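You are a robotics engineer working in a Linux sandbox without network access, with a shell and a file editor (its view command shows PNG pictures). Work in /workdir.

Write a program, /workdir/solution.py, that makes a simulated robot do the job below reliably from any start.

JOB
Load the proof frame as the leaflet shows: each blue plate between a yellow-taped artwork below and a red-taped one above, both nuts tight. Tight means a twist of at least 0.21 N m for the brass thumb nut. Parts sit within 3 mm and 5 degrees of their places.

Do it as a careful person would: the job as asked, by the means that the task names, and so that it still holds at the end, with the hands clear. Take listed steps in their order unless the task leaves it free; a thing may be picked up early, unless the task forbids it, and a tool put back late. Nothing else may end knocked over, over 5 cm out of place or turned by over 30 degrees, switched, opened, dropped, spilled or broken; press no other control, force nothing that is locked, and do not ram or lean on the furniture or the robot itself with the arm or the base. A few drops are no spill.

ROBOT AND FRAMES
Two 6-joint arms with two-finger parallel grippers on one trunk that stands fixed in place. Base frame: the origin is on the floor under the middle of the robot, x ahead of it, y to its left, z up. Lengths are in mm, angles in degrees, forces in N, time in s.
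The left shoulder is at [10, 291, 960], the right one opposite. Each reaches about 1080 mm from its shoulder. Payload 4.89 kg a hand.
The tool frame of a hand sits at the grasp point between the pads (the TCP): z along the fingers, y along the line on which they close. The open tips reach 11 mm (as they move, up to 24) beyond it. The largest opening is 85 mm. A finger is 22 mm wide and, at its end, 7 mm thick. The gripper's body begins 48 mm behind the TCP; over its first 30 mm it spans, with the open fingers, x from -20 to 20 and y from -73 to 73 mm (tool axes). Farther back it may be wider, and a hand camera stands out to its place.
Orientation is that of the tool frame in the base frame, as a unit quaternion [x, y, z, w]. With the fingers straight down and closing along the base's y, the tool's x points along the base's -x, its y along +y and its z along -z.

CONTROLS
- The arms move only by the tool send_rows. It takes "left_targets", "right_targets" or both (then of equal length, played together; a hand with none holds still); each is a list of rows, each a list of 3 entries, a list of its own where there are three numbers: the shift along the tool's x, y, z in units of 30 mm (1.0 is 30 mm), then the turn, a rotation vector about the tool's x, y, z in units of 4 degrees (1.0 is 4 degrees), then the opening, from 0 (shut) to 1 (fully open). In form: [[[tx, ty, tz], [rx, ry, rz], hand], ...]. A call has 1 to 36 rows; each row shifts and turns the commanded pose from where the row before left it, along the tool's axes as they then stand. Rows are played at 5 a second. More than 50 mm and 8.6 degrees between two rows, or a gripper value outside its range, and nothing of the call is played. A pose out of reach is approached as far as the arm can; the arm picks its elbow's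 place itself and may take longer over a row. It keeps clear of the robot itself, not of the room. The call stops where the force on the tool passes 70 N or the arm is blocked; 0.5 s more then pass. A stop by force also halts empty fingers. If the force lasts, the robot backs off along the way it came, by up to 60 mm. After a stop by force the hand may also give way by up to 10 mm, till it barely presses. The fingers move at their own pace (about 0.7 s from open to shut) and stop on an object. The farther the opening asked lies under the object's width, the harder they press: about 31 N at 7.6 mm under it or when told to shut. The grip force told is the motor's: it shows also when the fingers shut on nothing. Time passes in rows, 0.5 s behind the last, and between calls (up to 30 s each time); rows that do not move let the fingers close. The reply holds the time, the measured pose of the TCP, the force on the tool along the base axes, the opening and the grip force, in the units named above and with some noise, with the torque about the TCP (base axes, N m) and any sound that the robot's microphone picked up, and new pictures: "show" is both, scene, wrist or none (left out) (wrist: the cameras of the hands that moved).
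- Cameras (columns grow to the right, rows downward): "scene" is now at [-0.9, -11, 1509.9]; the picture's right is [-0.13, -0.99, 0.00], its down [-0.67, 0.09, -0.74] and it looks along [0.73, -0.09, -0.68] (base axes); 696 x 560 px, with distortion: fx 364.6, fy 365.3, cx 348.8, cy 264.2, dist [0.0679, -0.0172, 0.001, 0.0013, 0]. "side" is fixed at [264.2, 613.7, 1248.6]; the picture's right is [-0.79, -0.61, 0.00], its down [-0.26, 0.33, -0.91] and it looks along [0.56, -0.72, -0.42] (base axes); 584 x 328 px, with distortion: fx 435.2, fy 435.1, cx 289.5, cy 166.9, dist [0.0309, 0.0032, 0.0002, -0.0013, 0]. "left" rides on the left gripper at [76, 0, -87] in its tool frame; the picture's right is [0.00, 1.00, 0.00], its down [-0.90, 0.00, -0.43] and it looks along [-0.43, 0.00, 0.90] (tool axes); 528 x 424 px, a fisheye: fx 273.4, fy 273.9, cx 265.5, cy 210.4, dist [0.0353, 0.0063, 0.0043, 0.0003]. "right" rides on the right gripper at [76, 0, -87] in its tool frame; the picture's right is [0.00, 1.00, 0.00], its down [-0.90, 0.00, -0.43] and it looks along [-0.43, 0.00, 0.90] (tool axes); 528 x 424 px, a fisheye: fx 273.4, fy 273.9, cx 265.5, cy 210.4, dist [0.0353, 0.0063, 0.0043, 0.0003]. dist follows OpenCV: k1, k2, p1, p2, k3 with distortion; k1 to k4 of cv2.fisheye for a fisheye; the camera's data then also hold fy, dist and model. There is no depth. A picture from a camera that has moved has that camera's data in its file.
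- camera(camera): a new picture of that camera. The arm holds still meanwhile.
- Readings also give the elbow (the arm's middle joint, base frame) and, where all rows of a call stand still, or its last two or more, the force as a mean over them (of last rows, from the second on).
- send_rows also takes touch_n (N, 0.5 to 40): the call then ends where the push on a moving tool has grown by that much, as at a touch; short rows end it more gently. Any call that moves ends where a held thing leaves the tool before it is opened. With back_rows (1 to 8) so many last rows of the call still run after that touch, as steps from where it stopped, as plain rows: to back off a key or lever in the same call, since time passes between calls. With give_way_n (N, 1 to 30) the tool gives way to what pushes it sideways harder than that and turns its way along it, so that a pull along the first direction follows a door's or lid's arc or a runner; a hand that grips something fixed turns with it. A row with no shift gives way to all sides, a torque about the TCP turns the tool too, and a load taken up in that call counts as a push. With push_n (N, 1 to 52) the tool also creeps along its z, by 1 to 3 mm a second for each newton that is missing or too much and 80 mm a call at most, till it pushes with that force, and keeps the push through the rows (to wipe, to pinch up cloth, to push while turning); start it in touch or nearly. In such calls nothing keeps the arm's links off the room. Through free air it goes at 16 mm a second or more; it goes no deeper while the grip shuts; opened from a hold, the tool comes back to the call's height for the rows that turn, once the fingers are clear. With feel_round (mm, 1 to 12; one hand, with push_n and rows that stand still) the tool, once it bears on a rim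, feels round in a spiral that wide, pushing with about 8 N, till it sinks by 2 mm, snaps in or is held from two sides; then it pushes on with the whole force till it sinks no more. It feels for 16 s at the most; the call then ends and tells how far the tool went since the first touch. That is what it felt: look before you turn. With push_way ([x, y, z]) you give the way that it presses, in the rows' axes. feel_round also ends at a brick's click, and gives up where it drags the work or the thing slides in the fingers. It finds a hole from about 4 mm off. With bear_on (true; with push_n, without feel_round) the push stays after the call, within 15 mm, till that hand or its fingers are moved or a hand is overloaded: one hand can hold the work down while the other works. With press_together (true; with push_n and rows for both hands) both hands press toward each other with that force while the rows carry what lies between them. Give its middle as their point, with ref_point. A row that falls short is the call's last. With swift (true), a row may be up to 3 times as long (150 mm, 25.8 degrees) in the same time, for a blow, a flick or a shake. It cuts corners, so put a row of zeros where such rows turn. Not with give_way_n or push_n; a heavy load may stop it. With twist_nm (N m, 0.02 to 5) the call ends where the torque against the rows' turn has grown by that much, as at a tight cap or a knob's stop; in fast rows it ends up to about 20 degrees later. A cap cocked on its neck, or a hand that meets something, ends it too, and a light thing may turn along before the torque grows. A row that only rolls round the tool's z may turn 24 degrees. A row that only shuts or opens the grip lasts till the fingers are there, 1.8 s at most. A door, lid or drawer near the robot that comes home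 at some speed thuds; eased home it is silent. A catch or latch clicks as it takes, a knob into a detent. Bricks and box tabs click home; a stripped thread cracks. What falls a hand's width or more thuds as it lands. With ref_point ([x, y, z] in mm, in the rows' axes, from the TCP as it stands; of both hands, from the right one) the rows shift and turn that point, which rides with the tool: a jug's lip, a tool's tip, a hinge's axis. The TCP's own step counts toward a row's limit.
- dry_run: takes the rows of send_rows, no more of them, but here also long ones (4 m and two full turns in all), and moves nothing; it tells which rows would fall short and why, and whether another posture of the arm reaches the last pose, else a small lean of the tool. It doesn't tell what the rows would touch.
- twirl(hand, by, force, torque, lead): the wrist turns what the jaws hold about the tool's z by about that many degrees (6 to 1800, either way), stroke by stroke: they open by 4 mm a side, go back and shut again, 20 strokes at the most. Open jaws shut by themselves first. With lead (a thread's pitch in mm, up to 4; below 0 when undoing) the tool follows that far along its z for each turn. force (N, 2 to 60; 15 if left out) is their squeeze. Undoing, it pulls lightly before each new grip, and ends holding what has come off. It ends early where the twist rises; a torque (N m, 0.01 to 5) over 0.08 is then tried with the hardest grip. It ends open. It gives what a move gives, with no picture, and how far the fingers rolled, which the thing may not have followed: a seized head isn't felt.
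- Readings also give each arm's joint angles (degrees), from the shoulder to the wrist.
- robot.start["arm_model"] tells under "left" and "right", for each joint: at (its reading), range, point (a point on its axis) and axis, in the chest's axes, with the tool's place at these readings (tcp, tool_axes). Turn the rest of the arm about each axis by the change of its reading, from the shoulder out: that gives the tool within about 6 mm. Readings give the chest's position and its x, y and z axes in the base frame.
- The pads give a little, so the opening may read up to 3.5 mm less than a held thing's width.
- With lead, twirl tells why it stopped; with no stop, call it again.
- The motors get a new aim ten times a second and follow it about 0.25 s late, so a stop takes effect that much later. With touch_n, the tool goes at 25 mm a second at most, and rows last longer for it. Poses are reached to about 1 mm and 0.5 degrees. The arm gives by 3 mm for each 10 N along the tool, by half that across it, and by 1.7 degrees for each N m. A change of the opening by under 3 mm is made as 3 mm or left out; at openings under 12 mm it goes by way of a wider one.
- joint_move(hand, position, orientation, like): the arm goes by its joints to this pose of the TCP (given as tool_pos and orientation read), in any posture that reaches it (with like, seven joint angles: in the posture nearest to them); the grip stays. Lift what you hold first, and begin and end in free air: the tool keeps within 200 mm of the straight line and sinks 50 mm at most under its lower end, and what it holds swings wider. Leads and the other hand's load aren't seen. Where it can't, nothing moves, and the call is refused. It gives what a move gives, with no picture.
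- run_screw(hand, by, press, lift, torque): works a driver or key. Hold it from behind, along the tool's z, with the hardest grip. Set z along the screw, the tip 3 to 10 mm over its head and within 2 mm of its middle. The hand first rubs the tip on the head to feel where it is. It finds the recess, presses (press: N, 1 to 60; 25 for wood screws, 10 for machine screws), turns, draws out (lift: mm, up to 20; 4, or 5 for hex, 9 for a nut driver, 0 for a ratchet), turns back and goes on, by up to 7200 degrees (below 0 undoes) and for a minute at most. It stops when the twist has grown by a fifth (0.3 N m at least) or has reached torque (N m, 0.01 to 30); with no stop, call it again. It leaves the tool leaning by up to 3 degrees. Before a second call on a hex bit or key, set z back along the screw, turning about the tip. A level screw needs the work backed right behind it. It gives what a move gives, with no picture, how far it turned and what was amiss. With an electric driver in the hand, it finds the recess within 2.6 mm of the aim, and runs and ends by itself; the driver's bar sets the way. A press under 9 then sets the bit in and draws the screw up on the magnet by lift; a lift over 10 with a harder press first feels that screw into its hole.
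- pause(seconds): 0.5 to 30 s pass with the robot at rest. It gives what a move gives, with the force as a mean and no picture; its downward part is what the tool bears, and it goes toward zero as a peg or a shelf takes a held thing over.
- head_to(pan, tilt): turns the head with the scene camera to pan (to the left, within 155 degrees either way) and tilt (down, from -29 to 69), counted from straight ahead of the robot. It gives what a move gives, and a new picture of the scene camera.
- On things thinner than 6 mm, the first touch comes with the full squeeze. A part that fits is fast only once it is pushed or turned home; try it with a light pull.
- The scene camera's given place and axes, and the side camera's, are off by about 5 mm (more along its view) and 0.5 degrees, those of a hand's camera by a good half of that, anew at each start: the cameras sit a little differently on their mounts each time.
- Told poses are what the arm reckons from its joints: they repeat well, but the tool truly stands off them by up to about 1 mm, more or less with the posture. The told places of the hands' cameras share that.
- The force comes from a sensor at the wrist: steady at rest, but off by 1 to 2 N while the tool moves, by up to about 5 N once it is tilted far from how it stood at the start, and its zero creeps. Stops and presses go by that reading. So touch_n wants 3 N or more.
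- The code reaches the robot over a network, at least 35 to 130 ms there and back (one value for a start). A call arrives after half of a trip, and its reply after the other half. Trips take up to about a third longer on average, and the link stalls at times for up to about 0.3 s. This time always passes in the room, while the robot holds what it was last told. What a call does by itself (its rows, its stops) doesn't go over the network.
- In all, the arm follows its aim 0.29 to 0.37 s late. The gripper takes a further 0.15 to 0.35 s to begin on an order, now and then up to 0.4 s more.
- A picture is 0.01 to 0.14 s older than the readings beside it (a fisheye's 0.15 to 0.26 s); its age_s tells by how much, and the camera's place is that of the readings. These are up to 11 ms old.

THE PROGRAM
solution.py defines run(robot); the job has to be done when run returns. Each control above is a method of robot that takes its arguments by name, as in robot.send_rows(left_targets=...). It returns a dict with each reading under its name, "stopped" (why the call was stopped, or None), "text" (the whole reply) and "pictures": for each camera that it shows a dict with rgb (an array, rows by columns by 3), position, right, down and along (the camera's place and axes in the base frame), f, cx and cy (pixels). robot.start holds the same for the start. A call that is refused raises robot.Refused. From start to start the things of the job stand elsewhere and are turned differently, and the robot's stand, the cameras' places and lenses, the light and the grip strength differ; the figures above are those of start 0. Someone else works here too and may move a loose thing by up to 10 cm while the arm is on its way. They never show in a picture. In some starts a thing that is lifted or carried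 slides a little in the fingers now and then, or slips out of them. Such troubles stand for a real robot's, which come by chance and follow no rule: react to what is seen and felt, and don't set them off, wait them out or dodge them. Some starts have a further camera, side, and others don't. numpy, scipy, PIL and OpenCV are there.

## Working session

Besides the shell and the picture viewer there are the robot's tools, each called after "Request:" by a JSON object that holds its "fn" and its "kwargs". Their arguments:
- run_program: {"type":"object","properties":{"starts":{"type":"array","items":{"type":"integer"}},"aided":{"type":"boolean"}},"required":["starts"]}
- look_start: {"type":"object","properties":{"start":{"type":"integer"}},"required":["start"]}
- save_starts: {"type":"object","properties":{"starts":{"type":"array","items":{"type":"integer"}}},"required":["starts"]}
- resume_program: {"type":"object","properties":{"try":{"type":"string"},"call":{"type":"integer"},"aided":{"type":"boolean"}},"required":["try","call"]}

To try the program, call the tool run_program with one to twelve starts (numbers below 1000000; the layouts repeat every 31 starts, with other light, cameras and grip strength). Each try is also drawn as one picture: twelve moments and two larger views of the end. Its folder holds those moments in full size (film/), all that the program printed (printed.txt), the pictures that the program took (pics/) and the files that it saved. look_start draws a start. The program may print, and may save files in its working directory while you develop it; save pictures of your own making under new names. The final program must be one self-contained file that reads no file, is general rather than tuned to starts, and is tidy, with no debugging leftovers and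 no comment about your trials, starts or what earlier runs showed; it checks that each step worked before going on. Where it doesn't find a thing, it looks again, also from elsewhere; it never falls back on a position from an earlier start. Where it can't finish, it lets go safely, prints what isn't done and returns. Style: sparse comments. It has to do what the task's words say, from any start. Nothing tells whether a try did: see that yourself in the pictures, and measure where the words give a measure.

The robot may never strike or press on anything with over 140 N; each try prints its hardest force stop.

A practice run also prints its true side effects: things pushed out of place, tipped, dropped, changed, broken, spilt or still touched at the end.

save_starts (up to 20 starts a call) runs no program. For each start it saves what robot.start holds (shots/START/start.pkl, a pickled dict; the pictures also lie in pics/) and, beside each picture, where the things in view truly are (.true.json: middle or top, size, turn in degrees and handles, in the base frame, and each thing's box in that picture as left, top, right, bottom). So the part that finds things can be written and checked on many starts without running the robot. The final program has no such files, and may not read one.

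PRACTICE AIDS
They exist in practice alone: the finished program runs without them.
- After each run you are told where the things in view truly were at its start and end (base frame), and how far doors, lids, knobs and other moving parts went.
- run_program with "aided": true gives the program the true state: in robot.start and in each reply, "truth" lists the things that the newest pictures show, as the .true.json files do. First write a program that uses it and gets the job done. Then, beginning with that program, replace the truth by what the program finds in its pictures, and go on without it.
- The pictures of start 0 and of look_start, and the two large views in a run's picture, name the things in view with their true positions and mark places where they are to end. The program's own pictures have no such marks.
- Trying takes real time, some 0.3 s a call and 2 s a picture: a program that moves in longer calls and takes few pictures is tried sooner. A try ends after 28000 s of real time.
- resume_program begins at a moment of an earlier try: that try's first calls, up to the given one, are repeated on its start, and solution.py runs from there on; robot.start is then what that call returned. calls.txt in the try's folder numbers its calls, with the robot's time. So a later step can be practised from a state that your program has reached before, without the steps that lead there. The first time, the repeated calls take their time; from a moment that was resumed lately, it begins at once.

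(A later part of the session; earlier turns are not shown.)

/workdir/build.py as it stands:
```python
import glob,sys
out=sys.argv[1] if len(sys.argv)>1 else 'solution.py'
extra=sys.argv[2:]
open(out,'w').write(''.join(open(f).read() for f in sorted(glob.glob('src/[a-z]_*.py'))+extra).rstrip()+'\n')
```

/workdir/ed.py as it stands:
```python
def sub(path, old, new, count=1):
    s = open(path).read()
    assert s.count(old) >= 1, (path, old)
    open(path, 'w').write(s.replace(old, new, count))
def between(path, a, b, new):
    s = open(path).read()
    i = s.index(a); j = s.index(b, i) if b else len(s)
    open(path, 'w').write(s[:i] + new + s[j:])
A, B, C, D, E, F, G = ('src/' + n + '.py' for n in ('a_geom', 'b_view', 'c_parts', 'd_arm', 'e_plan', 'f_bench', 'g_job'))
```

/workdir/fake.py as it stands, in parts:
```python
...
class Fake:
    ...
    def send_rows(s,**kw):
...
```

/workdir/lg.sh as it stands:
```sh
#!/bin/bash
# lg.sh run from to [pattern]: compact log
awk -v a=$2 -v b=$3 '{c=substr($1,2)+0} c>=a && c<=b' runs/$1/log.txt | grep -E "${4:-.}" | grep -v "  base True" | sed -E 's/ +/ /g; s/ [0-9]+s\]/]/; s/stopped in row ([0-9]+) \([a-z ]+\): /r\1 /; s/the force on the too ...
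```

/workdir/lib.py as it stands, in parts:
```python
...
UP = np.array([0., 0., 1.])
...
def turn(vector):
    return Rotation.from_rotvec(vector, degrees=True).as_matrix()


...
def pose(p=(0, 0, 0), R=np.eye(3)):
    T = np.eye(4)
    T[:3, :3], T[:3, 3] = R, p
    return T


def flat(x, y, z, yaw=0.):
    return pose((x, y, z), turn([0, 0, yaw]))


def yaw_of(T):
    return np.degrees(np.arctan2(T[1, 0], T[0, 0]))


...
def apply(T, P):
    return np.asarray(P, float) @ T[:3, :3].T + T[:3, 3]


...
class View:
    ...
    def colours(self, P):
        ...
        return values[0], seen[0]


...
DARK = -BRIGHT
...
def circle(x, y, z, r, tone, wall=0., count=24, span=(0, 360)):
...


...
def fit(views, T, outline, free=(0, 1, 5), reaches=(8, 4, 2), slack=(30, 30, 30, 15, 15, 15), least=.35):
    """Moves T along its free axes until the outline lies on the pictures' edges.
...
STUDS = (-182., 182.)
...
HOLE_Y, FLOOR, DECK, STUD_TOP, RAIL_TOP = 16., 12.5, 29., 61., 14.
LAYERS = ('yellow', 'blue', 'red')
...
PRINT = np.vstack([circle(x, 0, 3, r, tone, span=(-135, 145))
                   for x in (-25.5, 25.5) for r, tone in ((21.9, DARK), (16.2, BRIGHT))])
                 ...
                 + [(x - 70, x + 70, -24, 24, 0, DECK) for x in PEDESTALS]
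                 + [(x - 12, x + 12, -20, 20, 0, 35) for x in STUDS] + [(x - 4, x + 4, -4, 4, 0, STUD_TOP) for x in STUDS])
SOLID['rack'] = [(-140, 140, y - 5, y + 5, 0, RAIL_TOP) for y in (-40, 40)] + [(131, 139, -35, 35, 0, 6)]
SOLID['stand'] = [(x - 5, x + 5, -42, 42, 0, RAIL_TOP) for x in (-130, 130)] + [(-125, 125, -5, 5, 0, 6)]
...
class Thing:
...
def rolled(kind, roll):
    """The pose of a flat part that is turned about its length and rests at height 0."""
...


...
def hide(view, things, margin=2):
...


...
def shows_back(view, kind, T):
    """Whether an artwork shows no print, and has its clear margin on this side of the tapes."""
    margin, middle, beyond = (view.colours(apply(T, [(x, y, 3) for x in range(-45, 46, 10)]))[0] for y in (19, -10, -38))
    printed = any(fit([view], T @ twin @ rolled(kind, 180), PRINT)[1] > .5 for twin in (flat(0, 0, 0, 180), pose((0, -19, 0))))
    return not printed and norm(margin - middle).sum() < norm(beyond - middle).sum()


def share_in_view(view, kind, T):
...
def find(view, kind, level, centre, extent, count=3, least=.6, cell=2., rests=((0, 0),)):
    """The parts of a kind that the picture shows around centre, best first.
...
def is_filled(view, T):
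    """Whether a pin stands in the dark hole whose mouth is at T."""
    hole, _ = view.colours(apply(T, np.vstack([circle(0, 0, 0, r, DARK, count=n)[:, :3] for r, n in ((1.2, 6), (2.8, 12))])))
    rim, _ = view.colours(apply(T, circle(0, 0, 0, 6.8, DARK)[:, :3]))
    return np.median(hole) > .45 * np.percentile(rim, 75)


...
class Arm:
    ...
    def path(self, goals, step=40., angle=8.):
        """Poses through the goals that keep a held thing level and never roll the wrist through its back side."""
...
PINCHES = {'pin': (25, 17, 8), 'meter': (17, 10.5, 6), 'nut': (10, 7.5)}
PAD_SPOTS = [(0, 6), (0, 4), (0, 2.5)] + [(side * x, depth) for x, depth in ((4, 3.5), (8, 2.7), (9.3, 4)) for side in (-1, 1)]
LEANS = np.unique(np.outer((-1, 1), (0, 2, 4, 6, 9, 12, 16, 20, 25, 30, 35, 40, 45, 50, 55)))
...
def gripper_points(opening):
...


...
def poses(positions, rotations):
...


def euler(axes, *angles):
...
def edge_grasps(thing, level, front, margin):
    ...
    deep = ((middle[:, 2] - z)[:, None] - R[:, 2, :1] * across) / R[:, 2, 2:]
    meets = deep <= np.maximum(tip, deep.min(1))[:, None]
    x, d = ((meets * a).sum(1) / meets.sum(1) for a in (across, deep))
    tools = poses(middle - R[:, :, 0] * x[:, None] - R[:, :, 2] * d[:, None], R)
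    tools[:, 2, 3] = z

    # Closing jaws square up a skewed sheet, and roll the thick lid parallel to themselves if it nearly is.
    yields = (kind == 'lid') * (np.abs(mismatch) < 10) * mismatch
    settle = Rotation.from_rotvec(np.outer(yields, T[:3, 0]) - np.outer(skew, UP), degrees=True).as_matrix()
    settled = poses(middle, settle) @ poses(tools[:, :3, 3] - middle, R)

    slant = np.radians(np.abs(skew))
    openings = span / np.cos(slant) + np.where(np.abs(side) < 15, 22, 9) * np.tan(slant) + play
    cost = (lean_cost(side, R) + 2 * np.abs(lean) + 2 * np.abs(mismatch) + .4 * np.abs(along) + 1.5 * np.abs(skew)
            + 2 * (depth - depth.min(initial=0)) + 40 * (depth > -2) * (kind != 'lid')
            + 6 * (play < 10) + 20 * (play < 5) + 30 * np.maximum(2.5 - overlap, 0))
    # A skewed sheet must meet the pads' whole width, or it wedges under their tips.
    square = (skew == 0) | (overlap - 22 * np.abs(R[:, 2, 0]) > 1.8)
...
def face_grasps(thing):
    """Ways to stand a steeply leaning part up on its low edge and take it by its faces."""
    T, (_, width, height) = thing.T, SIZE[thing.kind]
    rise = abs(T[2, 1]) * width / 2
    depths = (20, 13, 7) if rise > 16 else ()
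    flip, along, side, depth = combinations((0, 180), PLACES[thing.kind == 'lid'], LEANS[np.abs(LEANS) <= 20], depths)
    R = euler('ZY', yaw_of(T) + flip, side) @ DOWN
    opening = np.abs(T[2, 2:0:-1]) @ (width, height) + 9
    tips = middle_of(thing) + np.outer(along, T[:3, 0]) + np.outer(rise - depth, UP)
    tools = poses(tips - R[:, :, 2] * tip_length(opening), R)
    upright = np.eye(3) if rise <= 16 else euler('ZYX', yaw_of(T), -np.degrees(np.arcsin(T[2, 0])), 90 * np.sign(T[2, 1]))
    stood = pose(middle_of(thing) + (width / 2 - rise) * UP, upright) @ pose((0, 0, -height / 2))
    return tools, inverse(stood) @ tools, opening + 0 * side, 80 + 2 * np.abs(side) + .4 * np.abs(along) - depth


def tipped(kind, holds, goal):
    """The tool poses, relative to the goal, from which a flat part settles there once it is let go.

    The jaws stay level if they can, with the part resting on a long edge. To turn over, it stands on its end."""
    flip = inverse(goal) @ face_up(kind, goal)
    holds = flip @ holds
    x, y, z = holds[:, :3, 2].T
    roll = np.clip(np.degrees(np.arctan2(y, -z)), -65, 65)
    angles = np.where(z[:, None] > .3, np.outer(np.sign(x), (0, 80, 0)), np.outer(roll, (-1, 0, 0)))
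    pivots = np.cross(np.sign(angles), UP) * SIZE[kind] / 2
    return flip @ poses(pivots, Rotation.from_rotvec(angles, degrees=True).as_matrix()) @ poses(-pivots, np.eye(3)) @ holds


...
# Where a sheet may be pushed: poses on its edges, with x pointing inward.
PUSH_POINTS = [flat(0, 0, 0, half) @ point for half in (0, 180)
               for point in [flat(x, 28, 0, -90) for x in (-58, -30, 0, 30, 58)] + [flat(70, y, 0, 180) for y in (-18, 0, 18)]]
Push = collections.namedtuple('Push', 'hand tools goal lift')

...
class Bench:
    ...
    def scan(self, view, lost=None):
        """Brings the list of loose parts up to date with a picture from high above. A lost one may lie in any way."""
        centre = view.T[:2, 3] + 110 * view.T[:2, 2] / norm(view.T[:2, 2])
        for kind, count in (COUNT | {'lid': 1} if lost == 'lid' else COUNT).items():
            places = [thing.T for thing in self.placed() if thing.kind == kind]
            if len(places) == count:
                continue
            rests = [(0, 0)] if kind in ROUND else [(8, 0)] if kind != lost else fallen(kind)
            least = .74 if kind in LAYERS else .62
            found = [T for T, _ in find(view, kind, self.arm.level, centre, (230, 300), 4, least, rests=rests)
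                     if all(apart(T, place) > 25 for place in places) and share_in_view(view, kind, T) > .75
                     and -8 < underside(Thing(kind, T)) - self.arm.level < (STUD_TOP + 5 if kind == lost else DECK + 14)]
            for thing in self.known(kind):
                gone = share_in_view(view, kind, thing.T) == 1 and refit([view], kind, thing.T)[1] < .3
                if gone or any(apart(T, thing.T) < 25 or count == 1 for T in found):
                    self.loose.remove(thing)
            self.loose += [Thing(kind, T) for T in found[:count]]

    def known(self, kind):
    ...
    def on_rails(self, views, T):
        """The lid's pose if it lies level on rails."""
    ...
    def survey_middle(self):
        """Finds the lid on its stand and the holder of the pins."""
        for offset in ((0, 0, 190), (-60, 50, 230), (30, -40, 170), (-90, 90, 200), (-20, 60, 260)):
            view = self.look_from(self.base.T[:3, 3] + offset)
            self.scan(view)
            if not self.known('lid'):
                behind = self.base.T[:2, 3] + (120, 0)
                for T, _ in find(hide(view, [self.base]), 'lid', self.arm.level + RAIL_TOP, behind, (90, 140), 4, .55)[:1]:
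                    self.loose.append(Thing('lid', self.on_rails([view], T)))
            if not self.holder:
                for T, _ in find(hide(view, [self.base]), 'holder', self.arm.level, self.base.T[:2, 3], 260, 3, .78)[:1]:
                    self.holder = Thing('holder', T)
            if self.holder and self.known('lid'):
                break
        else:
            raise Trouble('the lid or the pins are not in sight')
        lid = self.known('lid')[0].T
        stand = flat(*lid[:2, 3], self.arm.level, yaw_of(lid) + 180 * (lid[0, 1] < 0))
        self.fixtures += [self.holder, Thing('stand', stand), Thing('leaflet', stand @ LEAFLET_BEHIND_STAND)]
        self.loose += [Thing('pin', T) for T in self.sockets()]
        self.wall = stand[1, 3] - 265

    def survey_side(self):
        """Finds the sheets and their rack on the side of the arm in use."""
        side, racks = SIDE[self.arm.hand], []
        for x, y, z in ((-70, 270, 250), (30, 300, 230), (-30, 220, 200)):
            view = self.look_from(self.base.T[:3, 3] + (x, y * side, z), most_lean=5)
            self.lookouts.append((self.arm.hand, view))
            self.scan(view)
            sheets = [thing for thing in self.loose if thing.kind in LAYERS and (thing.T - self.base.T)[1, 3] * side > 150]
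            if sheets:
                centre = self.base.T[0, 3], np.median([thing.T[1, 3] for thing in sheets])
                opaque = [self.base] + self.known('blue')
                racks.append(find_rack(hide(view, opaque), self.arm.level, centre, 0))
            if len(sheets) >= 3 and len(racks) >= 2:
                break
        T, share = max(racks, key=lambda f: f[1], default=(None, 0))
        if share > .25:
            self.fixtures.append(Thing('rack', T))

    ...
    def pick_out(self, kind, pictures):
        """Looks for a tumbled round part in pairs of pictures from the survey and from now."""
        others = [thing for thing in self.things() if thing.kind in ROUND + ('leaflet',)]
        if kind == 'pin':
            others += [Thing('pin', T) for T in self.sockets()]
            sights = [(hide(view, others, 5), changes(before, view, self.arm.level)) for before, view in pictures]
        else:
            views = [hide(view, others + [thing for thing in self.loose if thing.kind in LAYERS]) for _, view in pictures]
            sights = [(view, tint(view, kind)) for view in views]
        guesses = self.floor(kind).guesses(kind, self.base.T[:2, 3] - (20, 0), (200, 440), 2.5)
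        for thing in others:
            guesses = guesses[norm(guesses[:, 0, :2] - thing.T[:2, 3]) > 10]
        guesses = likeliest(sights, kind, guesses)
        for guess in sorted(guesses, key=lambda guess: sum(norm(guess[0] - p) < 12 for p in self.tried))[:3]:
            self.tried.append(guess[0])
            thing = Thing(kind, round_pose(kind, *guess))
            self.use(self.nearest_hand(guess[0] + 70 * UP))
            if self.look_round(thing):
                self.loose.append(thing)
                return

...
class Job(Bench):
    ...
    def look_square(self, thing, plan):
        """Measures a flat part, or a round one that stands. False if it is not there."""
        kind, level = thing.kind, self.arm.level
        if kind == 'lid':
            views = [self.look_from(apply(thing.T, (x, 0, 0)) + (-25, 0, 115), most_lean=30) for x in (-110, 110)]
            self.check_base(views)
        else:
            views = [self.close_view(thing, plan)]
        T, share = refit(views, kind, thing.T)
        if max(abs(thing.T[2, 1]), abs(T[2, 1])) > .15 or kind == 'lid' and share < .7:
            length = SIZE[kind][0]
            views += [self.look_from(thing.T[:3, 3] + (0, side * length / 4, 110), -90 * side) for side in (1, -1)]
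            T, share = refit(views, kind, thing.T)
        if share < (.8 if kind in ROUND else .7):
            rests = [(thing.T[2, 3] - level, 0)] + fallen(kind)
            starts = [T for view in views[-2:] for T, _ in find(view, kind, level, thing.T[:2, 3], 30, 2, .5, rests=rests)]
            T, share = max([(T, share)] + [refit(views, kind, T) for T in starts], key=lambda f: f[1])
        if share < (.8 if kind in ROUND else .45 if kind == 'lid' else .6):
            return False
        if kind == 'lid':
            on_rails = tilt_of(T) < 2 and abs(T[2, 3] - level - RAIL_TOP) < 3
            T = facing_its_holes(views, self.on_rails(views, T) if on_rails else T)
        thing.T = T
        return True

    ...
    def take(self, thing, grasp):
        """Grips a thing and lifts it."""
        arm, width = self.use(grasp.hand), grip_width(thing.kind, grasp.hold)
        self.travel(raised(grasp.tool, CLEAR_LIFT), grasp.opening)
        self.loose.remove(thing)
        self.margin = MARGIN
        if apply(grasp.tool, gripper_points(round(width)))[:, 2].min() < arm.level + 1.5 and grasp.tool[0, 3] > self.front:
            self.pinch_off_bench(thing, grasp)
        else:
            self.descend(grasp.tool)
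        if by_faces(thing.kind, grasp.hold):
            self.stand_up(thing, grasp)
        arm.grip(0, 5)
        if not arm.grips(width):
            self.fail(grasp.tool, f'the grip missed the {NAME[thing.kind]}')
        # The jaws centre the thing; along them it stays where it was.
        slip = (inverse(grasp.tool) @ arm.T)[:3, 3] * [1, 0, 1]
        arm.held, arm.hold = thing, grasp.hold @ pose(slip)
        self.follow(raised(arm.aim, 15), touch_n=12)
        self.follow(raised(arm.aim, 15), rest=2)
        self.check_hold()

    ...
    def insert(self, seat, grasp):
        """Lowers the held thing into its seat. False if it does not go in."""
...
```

```bash
cd /workdir && python - <<'E'
from ed import *
R='src/c_round.py'
sub(C, """                 + [(x - 12, x + 12, -20, 20, 0, 35) for x in STUDS] + [(x - 4, x + 4, -4, 4, 0, STUD_TOP) for x in STUDS])""",
"""                 + [(x - 12, x + 12, -20, 20, 0, 35) for x in STUDS]
                 + [(x - 4, x + 4, -4, 4, 0, STUD_TOP) for x in STUDS])""")
sub(C, """    margin, middle, beyond = (view.colours(apply(T, [(x, y, 3) for x in range(-45, 46, 10)]))[0] for y in (19, -10, -38))
    printed = any(fit([view], T @ twin @ rolled(kind, 180), PRINT)[1] > .5 for twin in (flat(0, 0, 0, 180), pose((0, -19, 0))))
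""", """    margin, middle, beyond = (view.colours(apply(T, [(x, y, 3) for x in range(-45, 46, 10)]))[0]
                              for y in (19, -10, -38))
    printed = any(fit([view], T @ twin @ rolled(kind, 180), PRINT)[1] > .5
                  for twin in (flat(0, 0, 0, 180), pose((0, -19, 0))))
""")
sub(R, """    hole, _ = view.colours(apply(T, np.vstack([circle(0, 0, 0, r, DARK, count=n)[:, :3] for r, n in ((1.2, 6), (2.8, 12))])))
""", """    inside = np.vstack([circle(0, 0, 0, r, DARK, count=n)[:, :3] for r, n in ((1.2, 6), (2.8, 12))])
    hole, _ = view.colours(apply(T, inside))
""")
sub(E, """PAD_SPOTS = [(0, 6), (0, 4), (0, 2.5)] + [(side * x, depth) for x, depth in ((4, 3.5), (8, 2.7), (9.3, 4)) for side in (-1, 1)]""",
"""PAD_SPOTS = [(0, 6), (0, 4), (0, 2.5), (-4, 3.5), (4, 3.5), (-8, 2.7), (8, 2.7), (-9.3, 4), (9.3, 4)]""")
sub(E, """    upright = np.eye(3) if rise <= 16 else euler('ZYX', yaw_of(T), -np.degrees(np.arcsin(T[2, 0])), 90 * np.sign(T[2, 1]))
""", """    pitch = -np.degrees(np.arcsin(T[2, 0]))
    upright = euler('ZYX', yaw_of(T), pitch, 90 * np.sign(T[2, 1])) if depths else np.eye(3)
""")
sub(E, """    return flip @ poses(pivots, Rotation.from_rotvec(angles, degrees=True).as_matrix()) @ poses(-pivots, np.eye(3)) @ holds
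""", """    return flip @ poses(pivots, turn(angles)) @ poses(-pivots, np.eye(3)) @ holds
""")
sub(E, """    settle = Rotation.from_rotvec(np.outer(yields, T[:3, 0]) - np.outer(skew, UP), degrees=True).as_matrix()
""", """    settle = turn(np.outer(yields, T[:3, 0]) - np.outer(skew, UP))
""")
sub(E, """PUSH_POINTS = [flat(0, 0, 0, half) @ point for half in (0, 180)
               for point in [flat(x, 28, 0, -90) for x in (-58, -30, 0, 30, 58)] + [flat(70, y, 0, 180) for y in (-18, 0, 18)]]
""", """PUSH_POINTS = [flat(x, 28, 0, -90) for x in (-58, -30, 0, 30, 58)] + [flat(70, y, 0, 180) for y in (-18, 0, 18)]
PUSH_POINTS += [flat(0, 0, 0, 180) @ point for point in PUSH_POINTS]
""")
sub(F, """            least = .74 if kind in LAYERS else .62
""", """            least = .74 if kind in LAYERS else .62
            highest = STUD_TOP + 5 if kind == lost else DECK + 14
""")
sub(F, """< (STUD_TOP + 5 if kind == lost else DECK + 14)]""", """< highest]""")
between(F, "            if not self.known('lid'):\n                behind", "            if self.holder and self.known('lid'):", """            beside, level = hide(view, [self.base]), self.arm.level
            if not self.known('lid'):
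                behind = self.base.T[:2, 3] + (120, 0)
                for T, _ in find(beside, 'lid', level + RAIL_TOP, behind, (90, 140), 4, .55)[:1]:
                    self.loose.append(Thing('lid', self.on_rails([view], T)))
            if not self.holder:
                for T, _ in find(beside, 'holder', level, self.base.T[:2, 3], 260, 3, .78)[:1]:
                    self.holder = Thing('holder', T)
""")
sub(F, """            sheets = [thing for thing in self.loose if thing.kind in LAYERS and (thing.T - self.base.T)[1, 3] * side > 150]
""", """            sheets = [thing for thing in self.loose
                      if thing.kind in LAYERS and (thing.T - self.base.T)[1, 3] * side > 150]
""")
sub(F, """            views = [hide(view, others + [thing for thing in self.loose if thing.kind in LAYERS]) for _, view in pictures]
            sights""", """            sheets = [thing for thing in self.loose if thing.kind in LAYERS]
            views = [hide(view, others + sheets) for _, view in pictures]
            sights""")
sub(G, """            starts = [T for view in views[-2:] for T, _ in find(view, kind, level, thing.T[:2, 3], 30, 2, .5, rests=rests)]
""", """            starts = [T for view in views[-2:]
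                      for T, _ in find(view, kind, level, thing.T[:2, 3], 30, 2, .5, rests=rests)]
""")
sub(G, """        if apply(grasp.tool, gripper_points(round(width)))[:, 2].min() < arm.level + 1.5 and grasp.tool[0, 3] > self.front:
""", """        lowest = apply(grasp.tool, gripper_points(round(width)))[:, 2].min()
        if lowest < arm.level + 1.5 and grasp.tool[0, 3] > self.front:
""")
E
awk 'length > 120 {print FILENAME":"FNR": "length}' src/*.py; python build.py lib.py; python - <<'E'
import sys; sys.path.insert(0,'.')
import lib, numpy as np
print(lib.turn(np.zeros((0,3))).shape, len(lib.PUSH_POINTS))
E
python t_plan.py 0 | tail -5; python build.py solution.py dbg.py
```

```text
(0, 3, 3) 16
0 meter R | pin R R R R | yellow R R | blue R L | red L R | lid R | nut R R 14
```

Request:
{"fn": "run_program", "kwargs": {"starts": [63,65,69,72,74,76], "aided": false}}

```text
start 63: the program ran to its end; ended at 994 s after 351 calls; force stops 1, the hardest at 81 N; side effects: none; picture: runs/055_start63/film.png
truly, at the start (base frame, mm): proof frame base middle [811.0, -115.0, 771.0], turned 88.0 degrees; yellow-taped lower artwork middle [672.0, 204.0, 755.0], turned -87.0 degrees; red-taped upper artwork middle [905.0, 185.0, 755.0], turned -90.0 degrees; small blue test plate middle [813.0, 206.0, 754.0], turned -90.0 degrees; register pin middle [700.0, 27.0, 757.0], turned -90.0 degrees; register pin middle [700.0, -18.0, 757.0], turned -90.0 degrees; yellow-taped lower artwork middle [894.0, -501.0, 755.0], turned -85.0 degrees; red-taped upper artwork middle [805.0, -485.0, 755.0], turned -90.0 degrees; small blue test plate middle [725.0, -466.0, 754.0], turned -92.0 degrees; register pin middle [700.0, -63.0, 757.0], turned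 -90.0 degrees; register pin middle [700.0, -108.0, 757.0], turned -90.0 degrees; orange light meter middle [649.0, -81.0, 750.0], turned -91.0 degrees; clear pressure lid middle [940.0, -150.0, 758.0], turned -90.0 degrees; brass thumb nut middle [674.0, -280.0, 747.0], turned -61.0 degrees; brass thumb nut middle [708.0, -357.0, 747.0], turned -88.0 degrees
truly, at the end (base frame, mm): proof frame base middle [811.0, -115.0, 771.0], turned 88.0 degrees; yellow-taped lower artwork middle [814.0, -20.0, 770.0], turned 88.0 degrees; red-taped upper artwork middle [814.0, -20.0, 774.0], turned 88.0 degrees; small blue test plate middle [815.0, -20.0, 772.0], turned 88.0 degrees; register pin middle [800.0, 42.0, 770.0], turned -61.0 degrees; register pin middle [796.0, -80.0, 770.0], turned -137.0 degrees; yellow-taped lower artwork middle [808.0, -209.0, 770.0], turned 88.0 degrees; red-taped upper artwork middle [807.0, -210.0, 774.0], turned 88.0 degrees; small blue test plate middle [807.0, -210.0, 772.0], turned 88.0 degrees; register pin middle [794.0, -148.0, 770.0], turned -47.0 degrees; orange light meter middle [812.0, -115.0, 763.0], turned -3.0 degrees; clear pressure lid middle [811.0, -114.0, 780.0], turned 88.0 degrees; brass thumb nut middle [817.0, 67.0, 792.0], turned -73.0 degrees; brass thumb nut middle [804.0, -296.0, 792.0], turned -103.0 degrees; red mesh tin middle [755.0, 690.0, 749.0], turned -90.0 degrees
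The frame is loaded and both nuts are tight.

start 65: the program ran to its end; ended at 1044 s after 371 calls; force stops 0; side effects: none; picture: runs/055_start65/film.png
truly, at the start (base frame, mm): proof frame base middle [833.0, -79.0, 771.0], turned -93.0 degrees; yellow-taped lower artwork middle [695.0, 176.0, 753.0], turned -86.0 degrees; red-taped upper artwork middle [1019.0, 221.0, 741.0], turned -125.0 degrees; small blue test plate middle [805.0, 247.0, 754.0], turned -89.0 degrees; register pin middle [700.0, 77.0, 757.0], turned -90.0 degrees; register pin middle [700.0, 32.0, 757.0], turned -90.0 degrees; yellow-taped lower artwork middle [933.0, -449.0, 755.0], turned -81.0 degrees; red-taped upper artwork middle [824.0, -378.0, 753.0], turned -87.0 degrees; small blue test plate middle [666.0, -448.0, 754.0], turned -91.0 degrees; register pin middle [700.0, -13.0, 757.0], turned -90.0 degrees; register pin middle [700.0, -58.0, 757.0], turned -90.0 degrees; orange light meter middle [660.0, -17.0, 750.0], turned 157.0 degrees; clear pressure lid middle [940.0, -100.0, 758.0], turned -90.0 degrees; brass thumb nut middle [655.0, -86.0, 747.0], turned -79.0 degrees; brass thumb nut middle [673.0, -284.0, 747.0], turned 84.0 degrees
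truly, at the end (base frame, mm): proof frame base middle [833.0, -79.0, 771.0], turned -93.0 degrees; yellow-taped lower artwork middle [839.0, 15.0, 770.0], turned -94.0 degrees; red-taped upper artwork middle [838.0, 15.0, 774.0], turned -93.0 degrees; small blue test plate middle [838.0, 15.0, 772.0], turned -94.0 degrees; register pin middle [858.0, 75.0, 770.0], turned -123.0 degrees; register pin middle [851.0, -46.0, 770.0], turned -49.0 degrees; yellow-taped lower artwork middle [828.0, -174.0, 770.0], turned -93.0 degrees; red-taped upper artwork middle [828.0, -174.0, 774.0], turned -93.0 degrees; small blue test plate middle [827.0, -174.0, 772.0], turned -93.0 degrees; register pin middle [847.0, -114.0, 770.0], turned -139.0 degrees; register pin middle [840.0, -236.0, 770.0], turned -63.0 degrees; orange light meter middle [832.0, -80.0, 763.0], turned -116.0 degrees; clear pressure lid middle [833.0, -79.0, 780.0], turned -94.0 degrees; brass thumb nut middle [843.0, 102.0, 792.0], turned -95.0 degrees; brass thumb nut middle [822.0, -261.0, 792.0], turned 65.0 degrees
The frame is loaded and both nuts are tight.

start 69: the program ran to its end; ended at 1506 s after 594 calls; force stops 0; side effects: none; picture: runs/055_start69/film.png
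truly, at the start (base frame, mm): proof frame base middle [814.0, -168.0, 771.0], turned -86.0 degrees; yellow-taped lower artwork middle [733.0, 172.0, 755.0], turned -90.0 degrees; red-taped upper artwork middle [959.0, 202.0, 751.0], turned -91.0 degrees; small blue test plate middle [805.0, 185.0, 754.0], turned -90.0 degrees; register pin middle [700.0, 27.0, 757.0], turned -90.0 degrees; register pin middle [700.0, -18.0, 757.0], turned -90.0 degrees; yellow-taped lower artwork middle [906.0, -469.0, 755.0], turned -93.0 degrees; red-taped upper artwork middle [805.0, -485.0, 755.0], turned -90.0 degrees; small blue test plate middle [727.0, -499.0, 754.0], turned -92.0 degrees; register pin middle [700.0, -63.0, 757.0], turned -90.0 degrees; register pin middle [700.0, -108.0, 757.0], turned -90.0 degrees; orange light meter middle [683.0, -338.0, 750.0], turned 155.0 degrees; clear pressure lid middle [940.0, -150.0, 758.0], turned -90.0 degrees; brass thumb nut middle [704.0, -245.0, 747.0], turned -107.0 degrees; brass thumb nut middle [707.0, -196.0, 747.0], turned -86.0 degrees
truly, at the end (base frame, mm): proof frame base middle [813.0, -169.0, 771.0], turned -86.0 degrees; yellow-taped lower artwork middle [807.0, -74.0, 770.0], turned -86.0 degrees; red-taped upper artwork middle [807.0, -74.0, 774.0], turned -86.0 degrees; small blue test plate middle [806.0, -74.0, 772.0], turned -86.0 degrees; register pin middle [818.0, -12.0, 770.0], turned -179.0 degrees; register pin middle [827.0, -134.0, 770.0], turned -53.0 degrees; yellow-taped lower artwork middle [820.0, -263.0, 770.0], turned -86.0 degrees; red-taped upper artwork middle [820.0, -264.0, 774.0], turned -86.0 degrees; small blue test plate middle [820.0, -263.0, 772.0], turned -86.0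 degrees; register pin middle [831.0, -202.0, 770.0], turned -131.0 degrees; register pin middle [841.0, -323.0, 770.0], turned -56.0 degrees; orange light meter middle [813.0, -169.0, 763.0], turned 75.0 degrees; clear pressure lid middle [813.0, -168.0, 780.0], turned -86.0 degrees; brass thumb nut middle [826.0, -350.0, 792.0], turned -161.0 degrees; brass thumb nut middle [800.0, 13.0, 792.0], turned 69.0 degrees; red mesh tin middle [755.0, 690.0, 749.0], turned -90.0 degrees
Trying again: the right arm stopped in row 5 (right hand): the held thing left the tool; the commanded pose is now the measured one
Trying again: the left arm stopped in row 31 (left hand): the held thing left the tool; the commanded pose is now the measured one
Trying again: the right arm stopped in row 2 (right hand): the held thing left the tool; the commanded pose is now the measured one
The frame is loaded and both nuts are tight.

start 72: the program ran to its end; ended at 1009 s after 350 calls; force stops 0; side effects: none; picture: runs/055_start72/film.png
truly, at the start (base frame, mm): proof frame base middle [826.0, -182.0, 771.0], turned -86.0 degrees; yellow-taped lower artwork middle [688.0, 167.0, 755.0], turned -88.0 degrees; red-taped upper artwork middle [922.0, 163.0, 755.0], turned -89.0 degrees; small blue test plate middle [783.0, 169.0, 754.0], turned -95.0 degrees; register pin middle [700.0, 27.0, 757.0], turned -90.0 degrees; register pin middle [700.0, -18.0, 757.0], turned -90.0 degrees; yellow-taped lower artwork middle [934.0, -501.0, 755.0], turned -89.0 degrees; red-taped upper artwork middle [805.0, -485.0, 755.0], turned -90.0 degrees; small blue test plate middle [675.0, -503.0, 754.0], turned -93.0 degrees; register pin middle [700.0, -63.0,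 757.0], turned -90.0 degrees; register pin middle [700.0, -108.0, 757.0], turned -90.0 degrees; orange light meter middle [658.0, -129.0, 750.0], turned -145.0 degrees; clear pressure lid middle [940.0, -150.0, 758.0], turned -90.0 degrees; brass thumb nut middle [719.0, -202.0, 747.0], turned 141.0 degrees; brass thumb nut middle [704.0, -271.0, 747.0], turned 60.0 degrees
truly, at the end (base frame, mm): proof frame base middle [826.0, -182.0, 771.0], turned -86.0 degrees; yellow-taped lower artwork middle [820.0, -87.0, 770.0], turned -86.0 degrees; red-taped upper artwork middle [819.0, -88.0, 774.0], turned -86.0 degrees; small blue test plate middle [820.0, -88.0, 772.0], turned -86.0 degrees; register pin middle [831.0, -25.0, 770.0], turned -116.0 degrees; register pin middle [840.0, -147.0, 770.0], turned -41.0 degrees; yellow-taped lower artwork middle [833.0, -277.0, 770.0], turned -86.0 degrees; red-taped upper artwork middle [833.0, -277.0, 774.0], turned -86.0 degrees; small blue test plate middle [833.0, -277.0, 772.0], turned -86.0 degrees; register pin middle [844.0, -215.0, 770.0], turned -131.0 degrees; orange light meter middle [827.0, -182.0, 763.0], turned 130.0 degrees; clear pressure lid middle [827.0, -182.0, 780.0], turned -86.0 degrees; brass thumb nut middle [814.0, -1.0, 792.0], turned 126.0 degrees; brass thumb nut middle [839.0, -364.0, 792.0], turned 55.0 degrees; red mesh tin middle [755.0, 690.0, 749.0], turned -90.0 degrees
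The frame is loaded and both nuts are tight.

start 74: the program ran to its end; ended at 1111 s after 416 calls; force stops 0; side effects: none; picture: runs/055_start74/film.png
truly, at the start (base frame, mm): proof frame base middle [833.0, -157.0, 771.0], turned -93.0 degrees; yellow-taped lower artwork middle [673.0, 198.0, 755.0], turned -82.0 degrees; red-taped upper artwork middle [904.0, 170.0, 755.0], turned -94.0 degrees; small blue test plate middle [817.0, 205.0, 754.0], turned -91.0 degrees; register pin middle [700.0, 27.0, 757.0], turned -90.0 degrees; register pin middle [700.0, -18.0, 757.0], turned -90.0 degrees; yellow-taped lower artwork middle [908.0, -501.0, 755.0], turned -91.0 degrees; red-taped upper artwork middle [807.0, -501.0, 755.0], turned -96.0 degrees; small blue test plate middle [676.0, -468.0, 754.0], turned -94.0 degrees; register pin middle [700.0, -63.0, 757.0], turned -90.0 degrees; register pin middle [700.0, -108.0, 757.0], turned -90.0 degrees; orange light meter middle [693.0, -179.0, 750.0], turned 123.0 degrees; clear pressure lid middle [940.0, -150.0, 758.0], turned -90.0 degrees; brass thumb nut middle [710.0, -246.0, 747.0], turned -129.0 degrees; brass thumb nut middle [674.0, -326.0, 747.0], turned -87.0 degrees
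truly, at the end (base frame, mm): proof frame base middle [833.0, -157.0, 771.0], turned -93.0 degrees; yellow-taped lower artwork middle [839.0, -62.0, 770.0], turned -93.0 degrees; red-taped upper artwork middle [838.0, -62.0, 774.0], turned -93.0 degrees; small blue test plate middle [838.0, -62.0, 772.0], turned -93.0 degrees; register pin middle [858.0, -2.0, 770.0], turned 170.0 degrees; register pin middle [851.0, -123.0, 770.0], turned -48.0 degrees; yellow-taped lower artwork middle [828.0, -251.0, 770.0], turned -93.0 degrees; red-taped upper artwork middle [828.0, -251.0, 774.0], turned -93.0 degrees; small blue test plate middle [828.0, -251.0, 772.0], turned -93.0 degrees; register pin middle [848.0, -192.0, 770.0], turned -138.0 degrees; register pin middle [841.0, -313.0, 770.0], turned -63.0 degrees; orange light meter middle [834.0, -157.0, 763.0], turned -150.0 degrees; clear pressure lid middle [834.0, -156.0, 780.0], turned -93.0 degrees; brass thumb nut middle [843.0, 25.0, 792.0], turned -146.0 degrees; brass thumb nut middle [823.0, -338.0, 792.0], turned 107.0 degrees; red mesh tin middle [755.0, 690.0, 749.0], turned -90.0 degrees
Trying again: the right arm stopped in row 2 (right hand): the held thing left the tool; the commanded pose is now the measured one
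The frame is loaded and both nuts are tight.

start 76: the program ran to its end; ended at 987 s after 347 calls; force stops 1, the hardest at 70 N; side effects: none; picture: runs/055_start76/film.png
truly, at the start (base frame, mm): proof frame base middle [832.0, -174.0, 771.0], turned -93.0 degrees; yellow-taped lower artwork middle [671.0, 116.0, 755.0], turned -83.0 degrees; red-taped upper artwork middle [905.0, 135.0, 755.0], turned -90.0 degrees; small blue test plate middle [824.0, 150.0, 754.0], turned -89.0 degrees; register pin middle [700.0, -23.0, 757.0], turned -90.0 degrees; register pin middle [700.0, -68.0, 757.0], turned -90.0 degrees; yellow-taped lower artwork middle [880.0, -557.0, 755.0], turned -89.0 degrees; red-taped upper artwork middle [805.0, -535.0, 755.0], turned -90.0 degrees; small blue test plate middle [667.0, -511.0, 754.0], turned -95.0 degrees; register pin middle [700.0, -113.0, 757.0], turned -90.0 degrees; register pin middle [700.0, -158.0, 757.0], turned -90.0 degrees; orange light meter middle [656.0, -182.0, 750.0], turned -22.0 degrees; clear pressure lid middle [940.0, -200.0, 758.0], turned -90.0 degrees; brass thumb nut middle [739.0, -322.0, 747.0], turned 17.0 degrees; brass thumb nut middle [682.0, -390.0, 747.0], turned 136.0 degrees
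truly, at the end (base frame, mm): proof frame base middle [831.0, -174.0, 771.0], turned -93.0 degrees; yellow-taped lower artwork middle [837.0, -80.0, 770.0], turned -93.0 degrees; red-taped upper artwork middle [837.0, -80.0, 774.0], turned -93.0 degrees; small blue test plate middle [837.0, -80.0, 772.0], turned -93.0 degrees; register pin middle [856.0, -20.0, 770.0], turned -138.0 degrees; register pin middle [849.0, -141.0, 770.0], turned -48.0 degrees; yellow-taped lower artwork middle [827.0, -270.0, 770.0], turned -93.0 degrees; red-taped upper artwork middle [826.0, -269.0, 774.0], turned -93.0 degrees; small blue test plate middle [826.0, -270.0, 772.0], turned -93.0 degrees; register pin middle [846.0, -209.0, 770.0], turned -139.0 degrees; register pin middle [839.0, -331.0, 770.0], turned -65.0 degrees; orange light meter middle [831.0, -174.0, 763.0], turned 66.0 degrees; clear pressure lid middle [832.0, -175.0, 780.0], turned -93.0 degrees; brass thumb nut middle [841.0, 7.0, 792.0], turned 1.0 degrees; brass thumb nut middle [821.0, -356.0, 792.0], turned 123.0 degrees; red mesh tin middle [755.0, 640.0, 749.0], turned -90.0 degrees
The frame is loaded and both nuts are tight.
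```

```bash
cd /workdir; for r in 055_start63 055_start76; do echo == $r; grep -n -i -E "70 N|passed|force stop|overload|blocked" runs/$r/log.txt | cut -c1-260; grep -n -i -E "stop" runs/$r/calls.txt | grep -v -i "as much as" | head -8 | cut -c1-260; done; head -3 runs/055_start63/calls.txt | cut -c1-250
```

```text
== 055_start63
36:[70 p23 147s]     send_rows {} [790.3, -270.8, 801.1] F [-3.4, -1.9, 6.7] op 16.5 stopped in row 1 (right hand): the force on the tool passed its limit at 81 N (the readings are from after the 
== 055_start76
63:[121 p35 257s]     send_rows {} [856.7, -20.5, 799.6] F [0.4, 0.0, 1.0] op 16.5 stopped in row 1 (right hand): the force on the tool passed its limit at 70 N (the readings are from after the 
1 3.4 s send_rows
2 6.1 s send_rows
3 7.2 s head_to
```

```bash
cd /workdir && W=330 ./lg.sh 055_start63 60 74; echo; W=330 ./lg.sh 055_start76 111 125; echo; grep -l "passed its limit" runs/*/log.txt; grep -h "passed its limit" runs/*/log.txt | cut -c1-200; sed -n 66,72p runs/055_start63/calls.txt
```

```text
[63 p22] took pin op 8.1 hold [ 1.5 0 46 ]
[68 p23] {'touch_n': 4.5} [791.4, -270.5, 815.2] F [-0.1, -0.2, 1] op 8.1 r10 touch
[69 p23] {'push_n': 9, 'feel_round': 3.5} [790.7, -270.8, 799.3] F [-0.1, -0.2, 1.7] op 8.1 r6 it sank and bears again, or is held from two sides
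[69 p23] insert True err [0.5 0.4 0.1] [-0.6 0 0.2]
[70 p23] {} [790.3, -270.8, 801.1] F [-3.4, -1.9, 6.7] op 16.5 r1 the force on the tool passed its limit at 81 N (the readings are from after the 
[72 p24] lies_right pin True [-0.1 -0.1 0.1]
[72 p24] == bring pin
[72 p24] plan pin [700.2 -62.8 740.2] y90 t0 -> right c2 [700.2 -62.8 783.2] y0 l[0 0] o25 hold[ 0 0 43] goal [ 793.8 -148.3 753.2] y42.8 t0 end [ 793.8 -148.3 796.2] y43 l[0 0]
[74 p25] refit holder [700.3 -40.5 740.2] y89.9 t0 d [-0.2 -0.1 0 ] [ 0 0 -0.1] 0.95
[74 p25] plan pin [700.3 -63 740.2] y89.9 t0 -> right c2 [700.3 -63 783.2] y0 l[0 0] o25 hold[ 0 0 43] goal [ 793.8 -148.3 753.2] y42.8 t0 end [ 793.8 -148.3 796.2] y43 l[0 0]

[115 p34] took pin op 7.9 hold [ 1.9 0 46.2]
[120 p35] {'touch_n': 4.5} [856.7, -20.6, 798.9] F [-0.1, -0.2, 1.7] op 7.9 r17 touch
[120 p35] insert True err [ 0.2 -0.2 0.5] [ 0.1 -0.1 0 ]
[121 p35] {} [856.7, -20.5, 799.6] F [0.4, 0, 1] op 16.5 r1 the force on the tool passed its limit at 70 N (the readings are from after the 
[123 p36] lies_right pin True [-0.2 0 0.5]
[123 p36] == bring yellow
[123 p36] plan yellow [ 879.1 -557 752.7] y-89.4 t0.1 -> right c54 [ 878.9 -537.1 769 ] y91 l[-0.2 20 ] o63 hold[-19.9 0 16.3] goal [ 825.6 -269.1 768.2] y-93.2 t0 end [ 826.7 -249.3 784.6] y87 l[ 1.2 19.9]

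runs/034_start15/log.txt
runs/055_start63/log.txt
runs/055_start76/log.txt
[120 p35 246s]     send_rows {} [793.9, -119.7, 801.7] F [-1.0, -1.2, 2.3] op 17.9 stopped in row 1 (right hand): the force on the tool passed its limit at 70 N (the readings are from after the 
[70 p23 147s]     send_rows {} [790.3, -270.8, 801.1] F [-3.4, -1.9, 6.7] op 16.5 stopped in row 1 (right hand): the force on the tool passed its limit at 81 N (the readings are from after the 
[121 p35 257s]     send_rows {} [856.7, -20.5, 799.6] F [0.4, 0.0, 1.0] op 16.5 stopped in row 1 (right hand): the force on the tool passed its limit at 70 N (the readings are from after the 
66 138.1 s camera
67 139.5 s send_rows
68 142.2 s send_rows
69 145.8 s send_rows
70 146.7 s send_rows
71 148.3 s send_rows
72 148.3 s camera
```

```bash
cd /workdir && W=230 ./lg.sh 055_start63 50 63 "plan|took"; W=230 ./lg.sh 055_start76 104 115 "plan|took"; W=230 ./lg.sh 034_start15 104 122 "plan|took|insert|touch|limit"; grep -h "took pin" runs/0{22,24,35,55}_*/log.txt | sed -E 's/.*hold//; s/ +/ /g' | tr -d '[]' | awk '{printf "%.0f %.0f\n", ($1<0?-$1:$1), $3}' | sort | uniq -c | tr '\n' ';'; ls runs/055_start63
```

```text
[54 p20] plan pin [ 700.7 -108.1 740.2] y90 t0 -> right c15 [ 702.2 -108.1 786.6] y0 l[ 4 0] o25 hold[ 1.5 0 46.5] goal [ 788.5 -270.4 753.2] y87.7 t0 end [ 788.6 -268.9 799.6] y88 l[0.2 4 ]
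[56 p21] plan pin [ 700.2 -107.8 740.2] y90 t0 -> right c15 [ 701.7 -107.8 786.6] y0 l[ 4 0] o25 hold[ 1.5 0 46.5] goal [ 788.5 -270.4 753.2] y87.7 t0 end [ 788.6 -268.9 799.6] y88 l[0.2 4 ]
[63 p22] took pin op 8.1 hold [ 1.5 0 46 ]
[106 p32] plan pin [699.4 -22.4 739.2] y90 t0 -> right c14 [700.9 -22.4 785.7] y0 l[ 4 0] o25 hold[ 1.5 0 46.5] goal [855.5 -18.9 752.2] y-78.1 t0 end [855.9 -20.3 798.7] y-78 l[ 0.8 -3.9]
[108 p33] plan pin [699.2 -22.6 739.2] y90.1 t0 -> right c14 [700.7 -22.6 785.7] y0 l[ 4 0] o25 hold[ 1.5 0 46.5] goal [855.5 -18.9 752.2] y-78.1 t0 end [855.9 -20.3 798.7] y-78 l[ 0.8 -3.9]
[115 p34] took pin op 7.9 hold [ 1.9 0 46.2]
[105 p32] plan pin [700.2 -72.8 739.8] y90 t0 -> right c14 [701.7 -72.8 786.2] y0 l[ 4 0] o25 hold[ 1.5 0 46.5] goal [ 792.6 -120.8 752.8] y-87 t0 end [ 792.7 -122.3 799.2] y-87 l[ 0.2 -4 ]
[107 p33] plan pin [700.4 -72.7 739.8] y89.9 t0 -> right c14 [701.9 -72.7 786.2] y0 l[ 4 0] o25 hold[ 1.5 0 46.5] goal [ 792.6 -120.8 752.8] y-87 t0 end [ 792.7 -122.3 799.2] y-87 l[ 0.2 -4 ]
[114 p34] took pin op 8.1 hold [ 1.7 0 46.2]
[119 p35] {'touch_n': 4.5} [793.7, -119.7, 800.7] F [-0.2, -0.5, 0] op 8.1 r16 touch
[119 p35] insert True err [-0.1 0.4 1.7] [ 0.1 -0.2 0.1]
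[120 p35] {} [793.9, -119.7, 801.7] F [-1, -1.2, 2.3] op 17.9 r1 the force on the tool passed its limit at 70 N (the readings are from after the 
      2 -0 42;      1 -0 43;      1 -0 44;     11 -0 45;     10 -0 46;      8 0 42;      8 0 43;      3 0 44;     15 0 45;      8 0 46;      1 1 42;      5 1 46;     15 2 46;      1 2 47;      1 21 35;      1 21 9;calls.txt
film
film.png
log.txt
pics
printed.txt
solution.py
states.pkl
views.pkl
```

```bash
cd /workdir && cp solution.py tmp/solution_055.py && cat > solution.py <<'E'
def show(tag, r):
    print(tag, r['clock'], r['right_tool_pos'], 'F', r['right_force'], 'M', r['right_moment'], 'op', r['right_opening'], 'g', r['right_gripper_force'], str(r.get('stopped'))[:200])
def run(robot):
    show('start', robot.start)
    r = robot.send_rows(right_targets=[[[0,0,0],[0,0,0],17.9/85]]*5, show='wrist'); show('open', r); print(r['text'][-600:])
E
```

```text
(no output)
```

Request:
{"fn": "resume_program", "kwargs": {"try": "055_start76", "call": 120}}

```text
start 76: the program ran to its end; ended at 257 s after 1 calls; force stops 1, the hardest at 70 N; side effects: proof pin0 is still touched; picture: runs/056_start76/film.png
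truly, at the start (base frame, mm): proof frame base middle [832.0, -174.0, 771.0], turned -93.0 degrees; yellow-taped lower artwork middle [671.0, 116.0, 755.0], turned -83.0 degrees; red-taped upper artwork middle [905.0, 135.0, 755.0], turned -90.0 degrees; small blue test plate middle [824.0, 150.0, 754.0], turned -89.0 degrees; register pin middle [700.0, -23.0, 757.0], turned -90.0 degrees; register pin middle [700.0, -68.0, 757.0], turned -90.0 degrees; yellow-taped lower artwork middle [880.0, -557.0, 755.0], turned -89.0 degrees; red-taped upper artwork middle [805.0, -535.0, 755.0], turned -90.0 degrees; small blue test plate middle [667.0, -511.0, 754.0], turned -95.0 degrees; register pin middle [700.0, -113.0, 757.0], turned -90.0 degrees; register pin middle [700.0, -158.0, 757.0], turned -90.0 degrees; orange light meter middle [656.0, -182.0, 750.0], turned -22.0 degrees; clear pressure lid middle [940.0, -200.0, 758.0], turned -90.0 degrees; brass thumb nut middle [739.0, -322.0, 747.0], turned 17.0 degrees; brass thumb nut middle [682.0, -390.0, 747.0], turned 136.0 degrees
truly, at the end (base frame, mm): proof frame base middle [832.0, -174.0, 771.0], turned -93.0 degrees; yellow-taped lower artwork middle [671.0, 116.0, 755.0], turned -83.0 degrees; red-taped upper artwork middle [905.0, 135.0, 755.0], turned -90.0 degrees; small blue test plate middle [824.0, 150.0, 754.0], turned -89.0 degrees; register pin middle [856.0, -20.0, 770.0], turned -138.0 degrees; register pin middle [849.0, -141.0, 770.0], turned -48.0 degrees; yellow-taped lower artwork middle [880.0, -557.0, 755.0], turned -89.0 degrees; red-taped upper artwork middle [805.0, -535.0, 755.0], turned -90.0 degrees; small blue test plate middle [667.0, -511.0, 754.0], turned -95.0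 degrees; register pin middle [846.0, -209.0, 770.0], turned -138.0 degrees; register pin middle [839.0, -331.0, 770.0], turned -64.0 degrees; orange light meter middle [831.0, -174.0, 763.0], turned 66.0 degrees; clear pressure lid middle [940.0, -200.0, 758.0], turned -90.0 degrees; brass thumb nut middle [739.0, -322.0, 747.0], turned 17.0 degrees; brass thumb nut middle [682.0, -390.0, 747.0], turned 136.0 degrees; proof frame leaflet middle [1086.0, -200.0, 873.0], turned -90.0 degrees
start 255.7 [856.8, -20.7, 798.9] F [-0.1, -0.2, 1.7] M [0.03, -0.02, 0.01] op 7.9 g 42.0 stopped in row 17 (right hand): the force on the tool changed by as much as was asked; the commanded pose now lies on the row's line, as far along as the tool got
open 256.8 [856.6, -20.4, 799.5] F [0.4, 0.0, 1.0] M [0.03, 0.01, 0.01] op 16.5 g 1.1 stopped in row 1 (right hand): the force on the tool passed its limit at 70 N (the readings are from after the stop); the commanded pose is now the measured one
ean force: [-0.32, -0.44, 2.96]
right_moment: [0.03, 0.01, 0.01]
right_opening: 16.5
right_gripper_force: 1.1
right_joint angles: [17.0, 69.4, 0.0, 30.2, 98.3, 86.3, 64.9]
right_elbow: [439.0, -297.2, 1109.0]
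right joints allow a turn about the tool's z of: [110.0, -240.0]
chest position: [-0.0, 0.1, 960.1]
chest axes: [[1.0, 0.0, 0.0], [0.0, 1.0, 0.0], [0.0, 0.0, 1.0]]
head pan, tilt: [-12.0, 42.0]
stops so far: 1, the hardest at 70 N
stopped in row 1 (right hand): the force on the tool passed its limit at 70 N (the readings are from after the stop); the commanded pose is now the measured one
```

```bash
cd /workdir && cat > solution.py <<'E'
def show(tag, r):
    print(tag, r['right_tool_pos'], 'F', r['right_force'], 'op', r['right_opening'], 'g', r['right_gripper_force'], str(r.get('stopped'))[:90] if r.get('stopped') else '')
def run(robot):
    def go(tag, op, dz=0, n=3, dx=0):
        r = robot.send_rows(right_targets=[[[dx/30,0,dz/30],[0,0,0],op/85]] + [[[0,0,0],[0,0,0],op/85]]*(n-1)); show(tag, r); return r
    for op in (4, 7.5, 11, 14.5, 18): go(f'step {op}', op)
    for k in range(3):
        go('shut', 0, n=5); go('open', 17.9, n=5)
E
```

```text
(no output)
```

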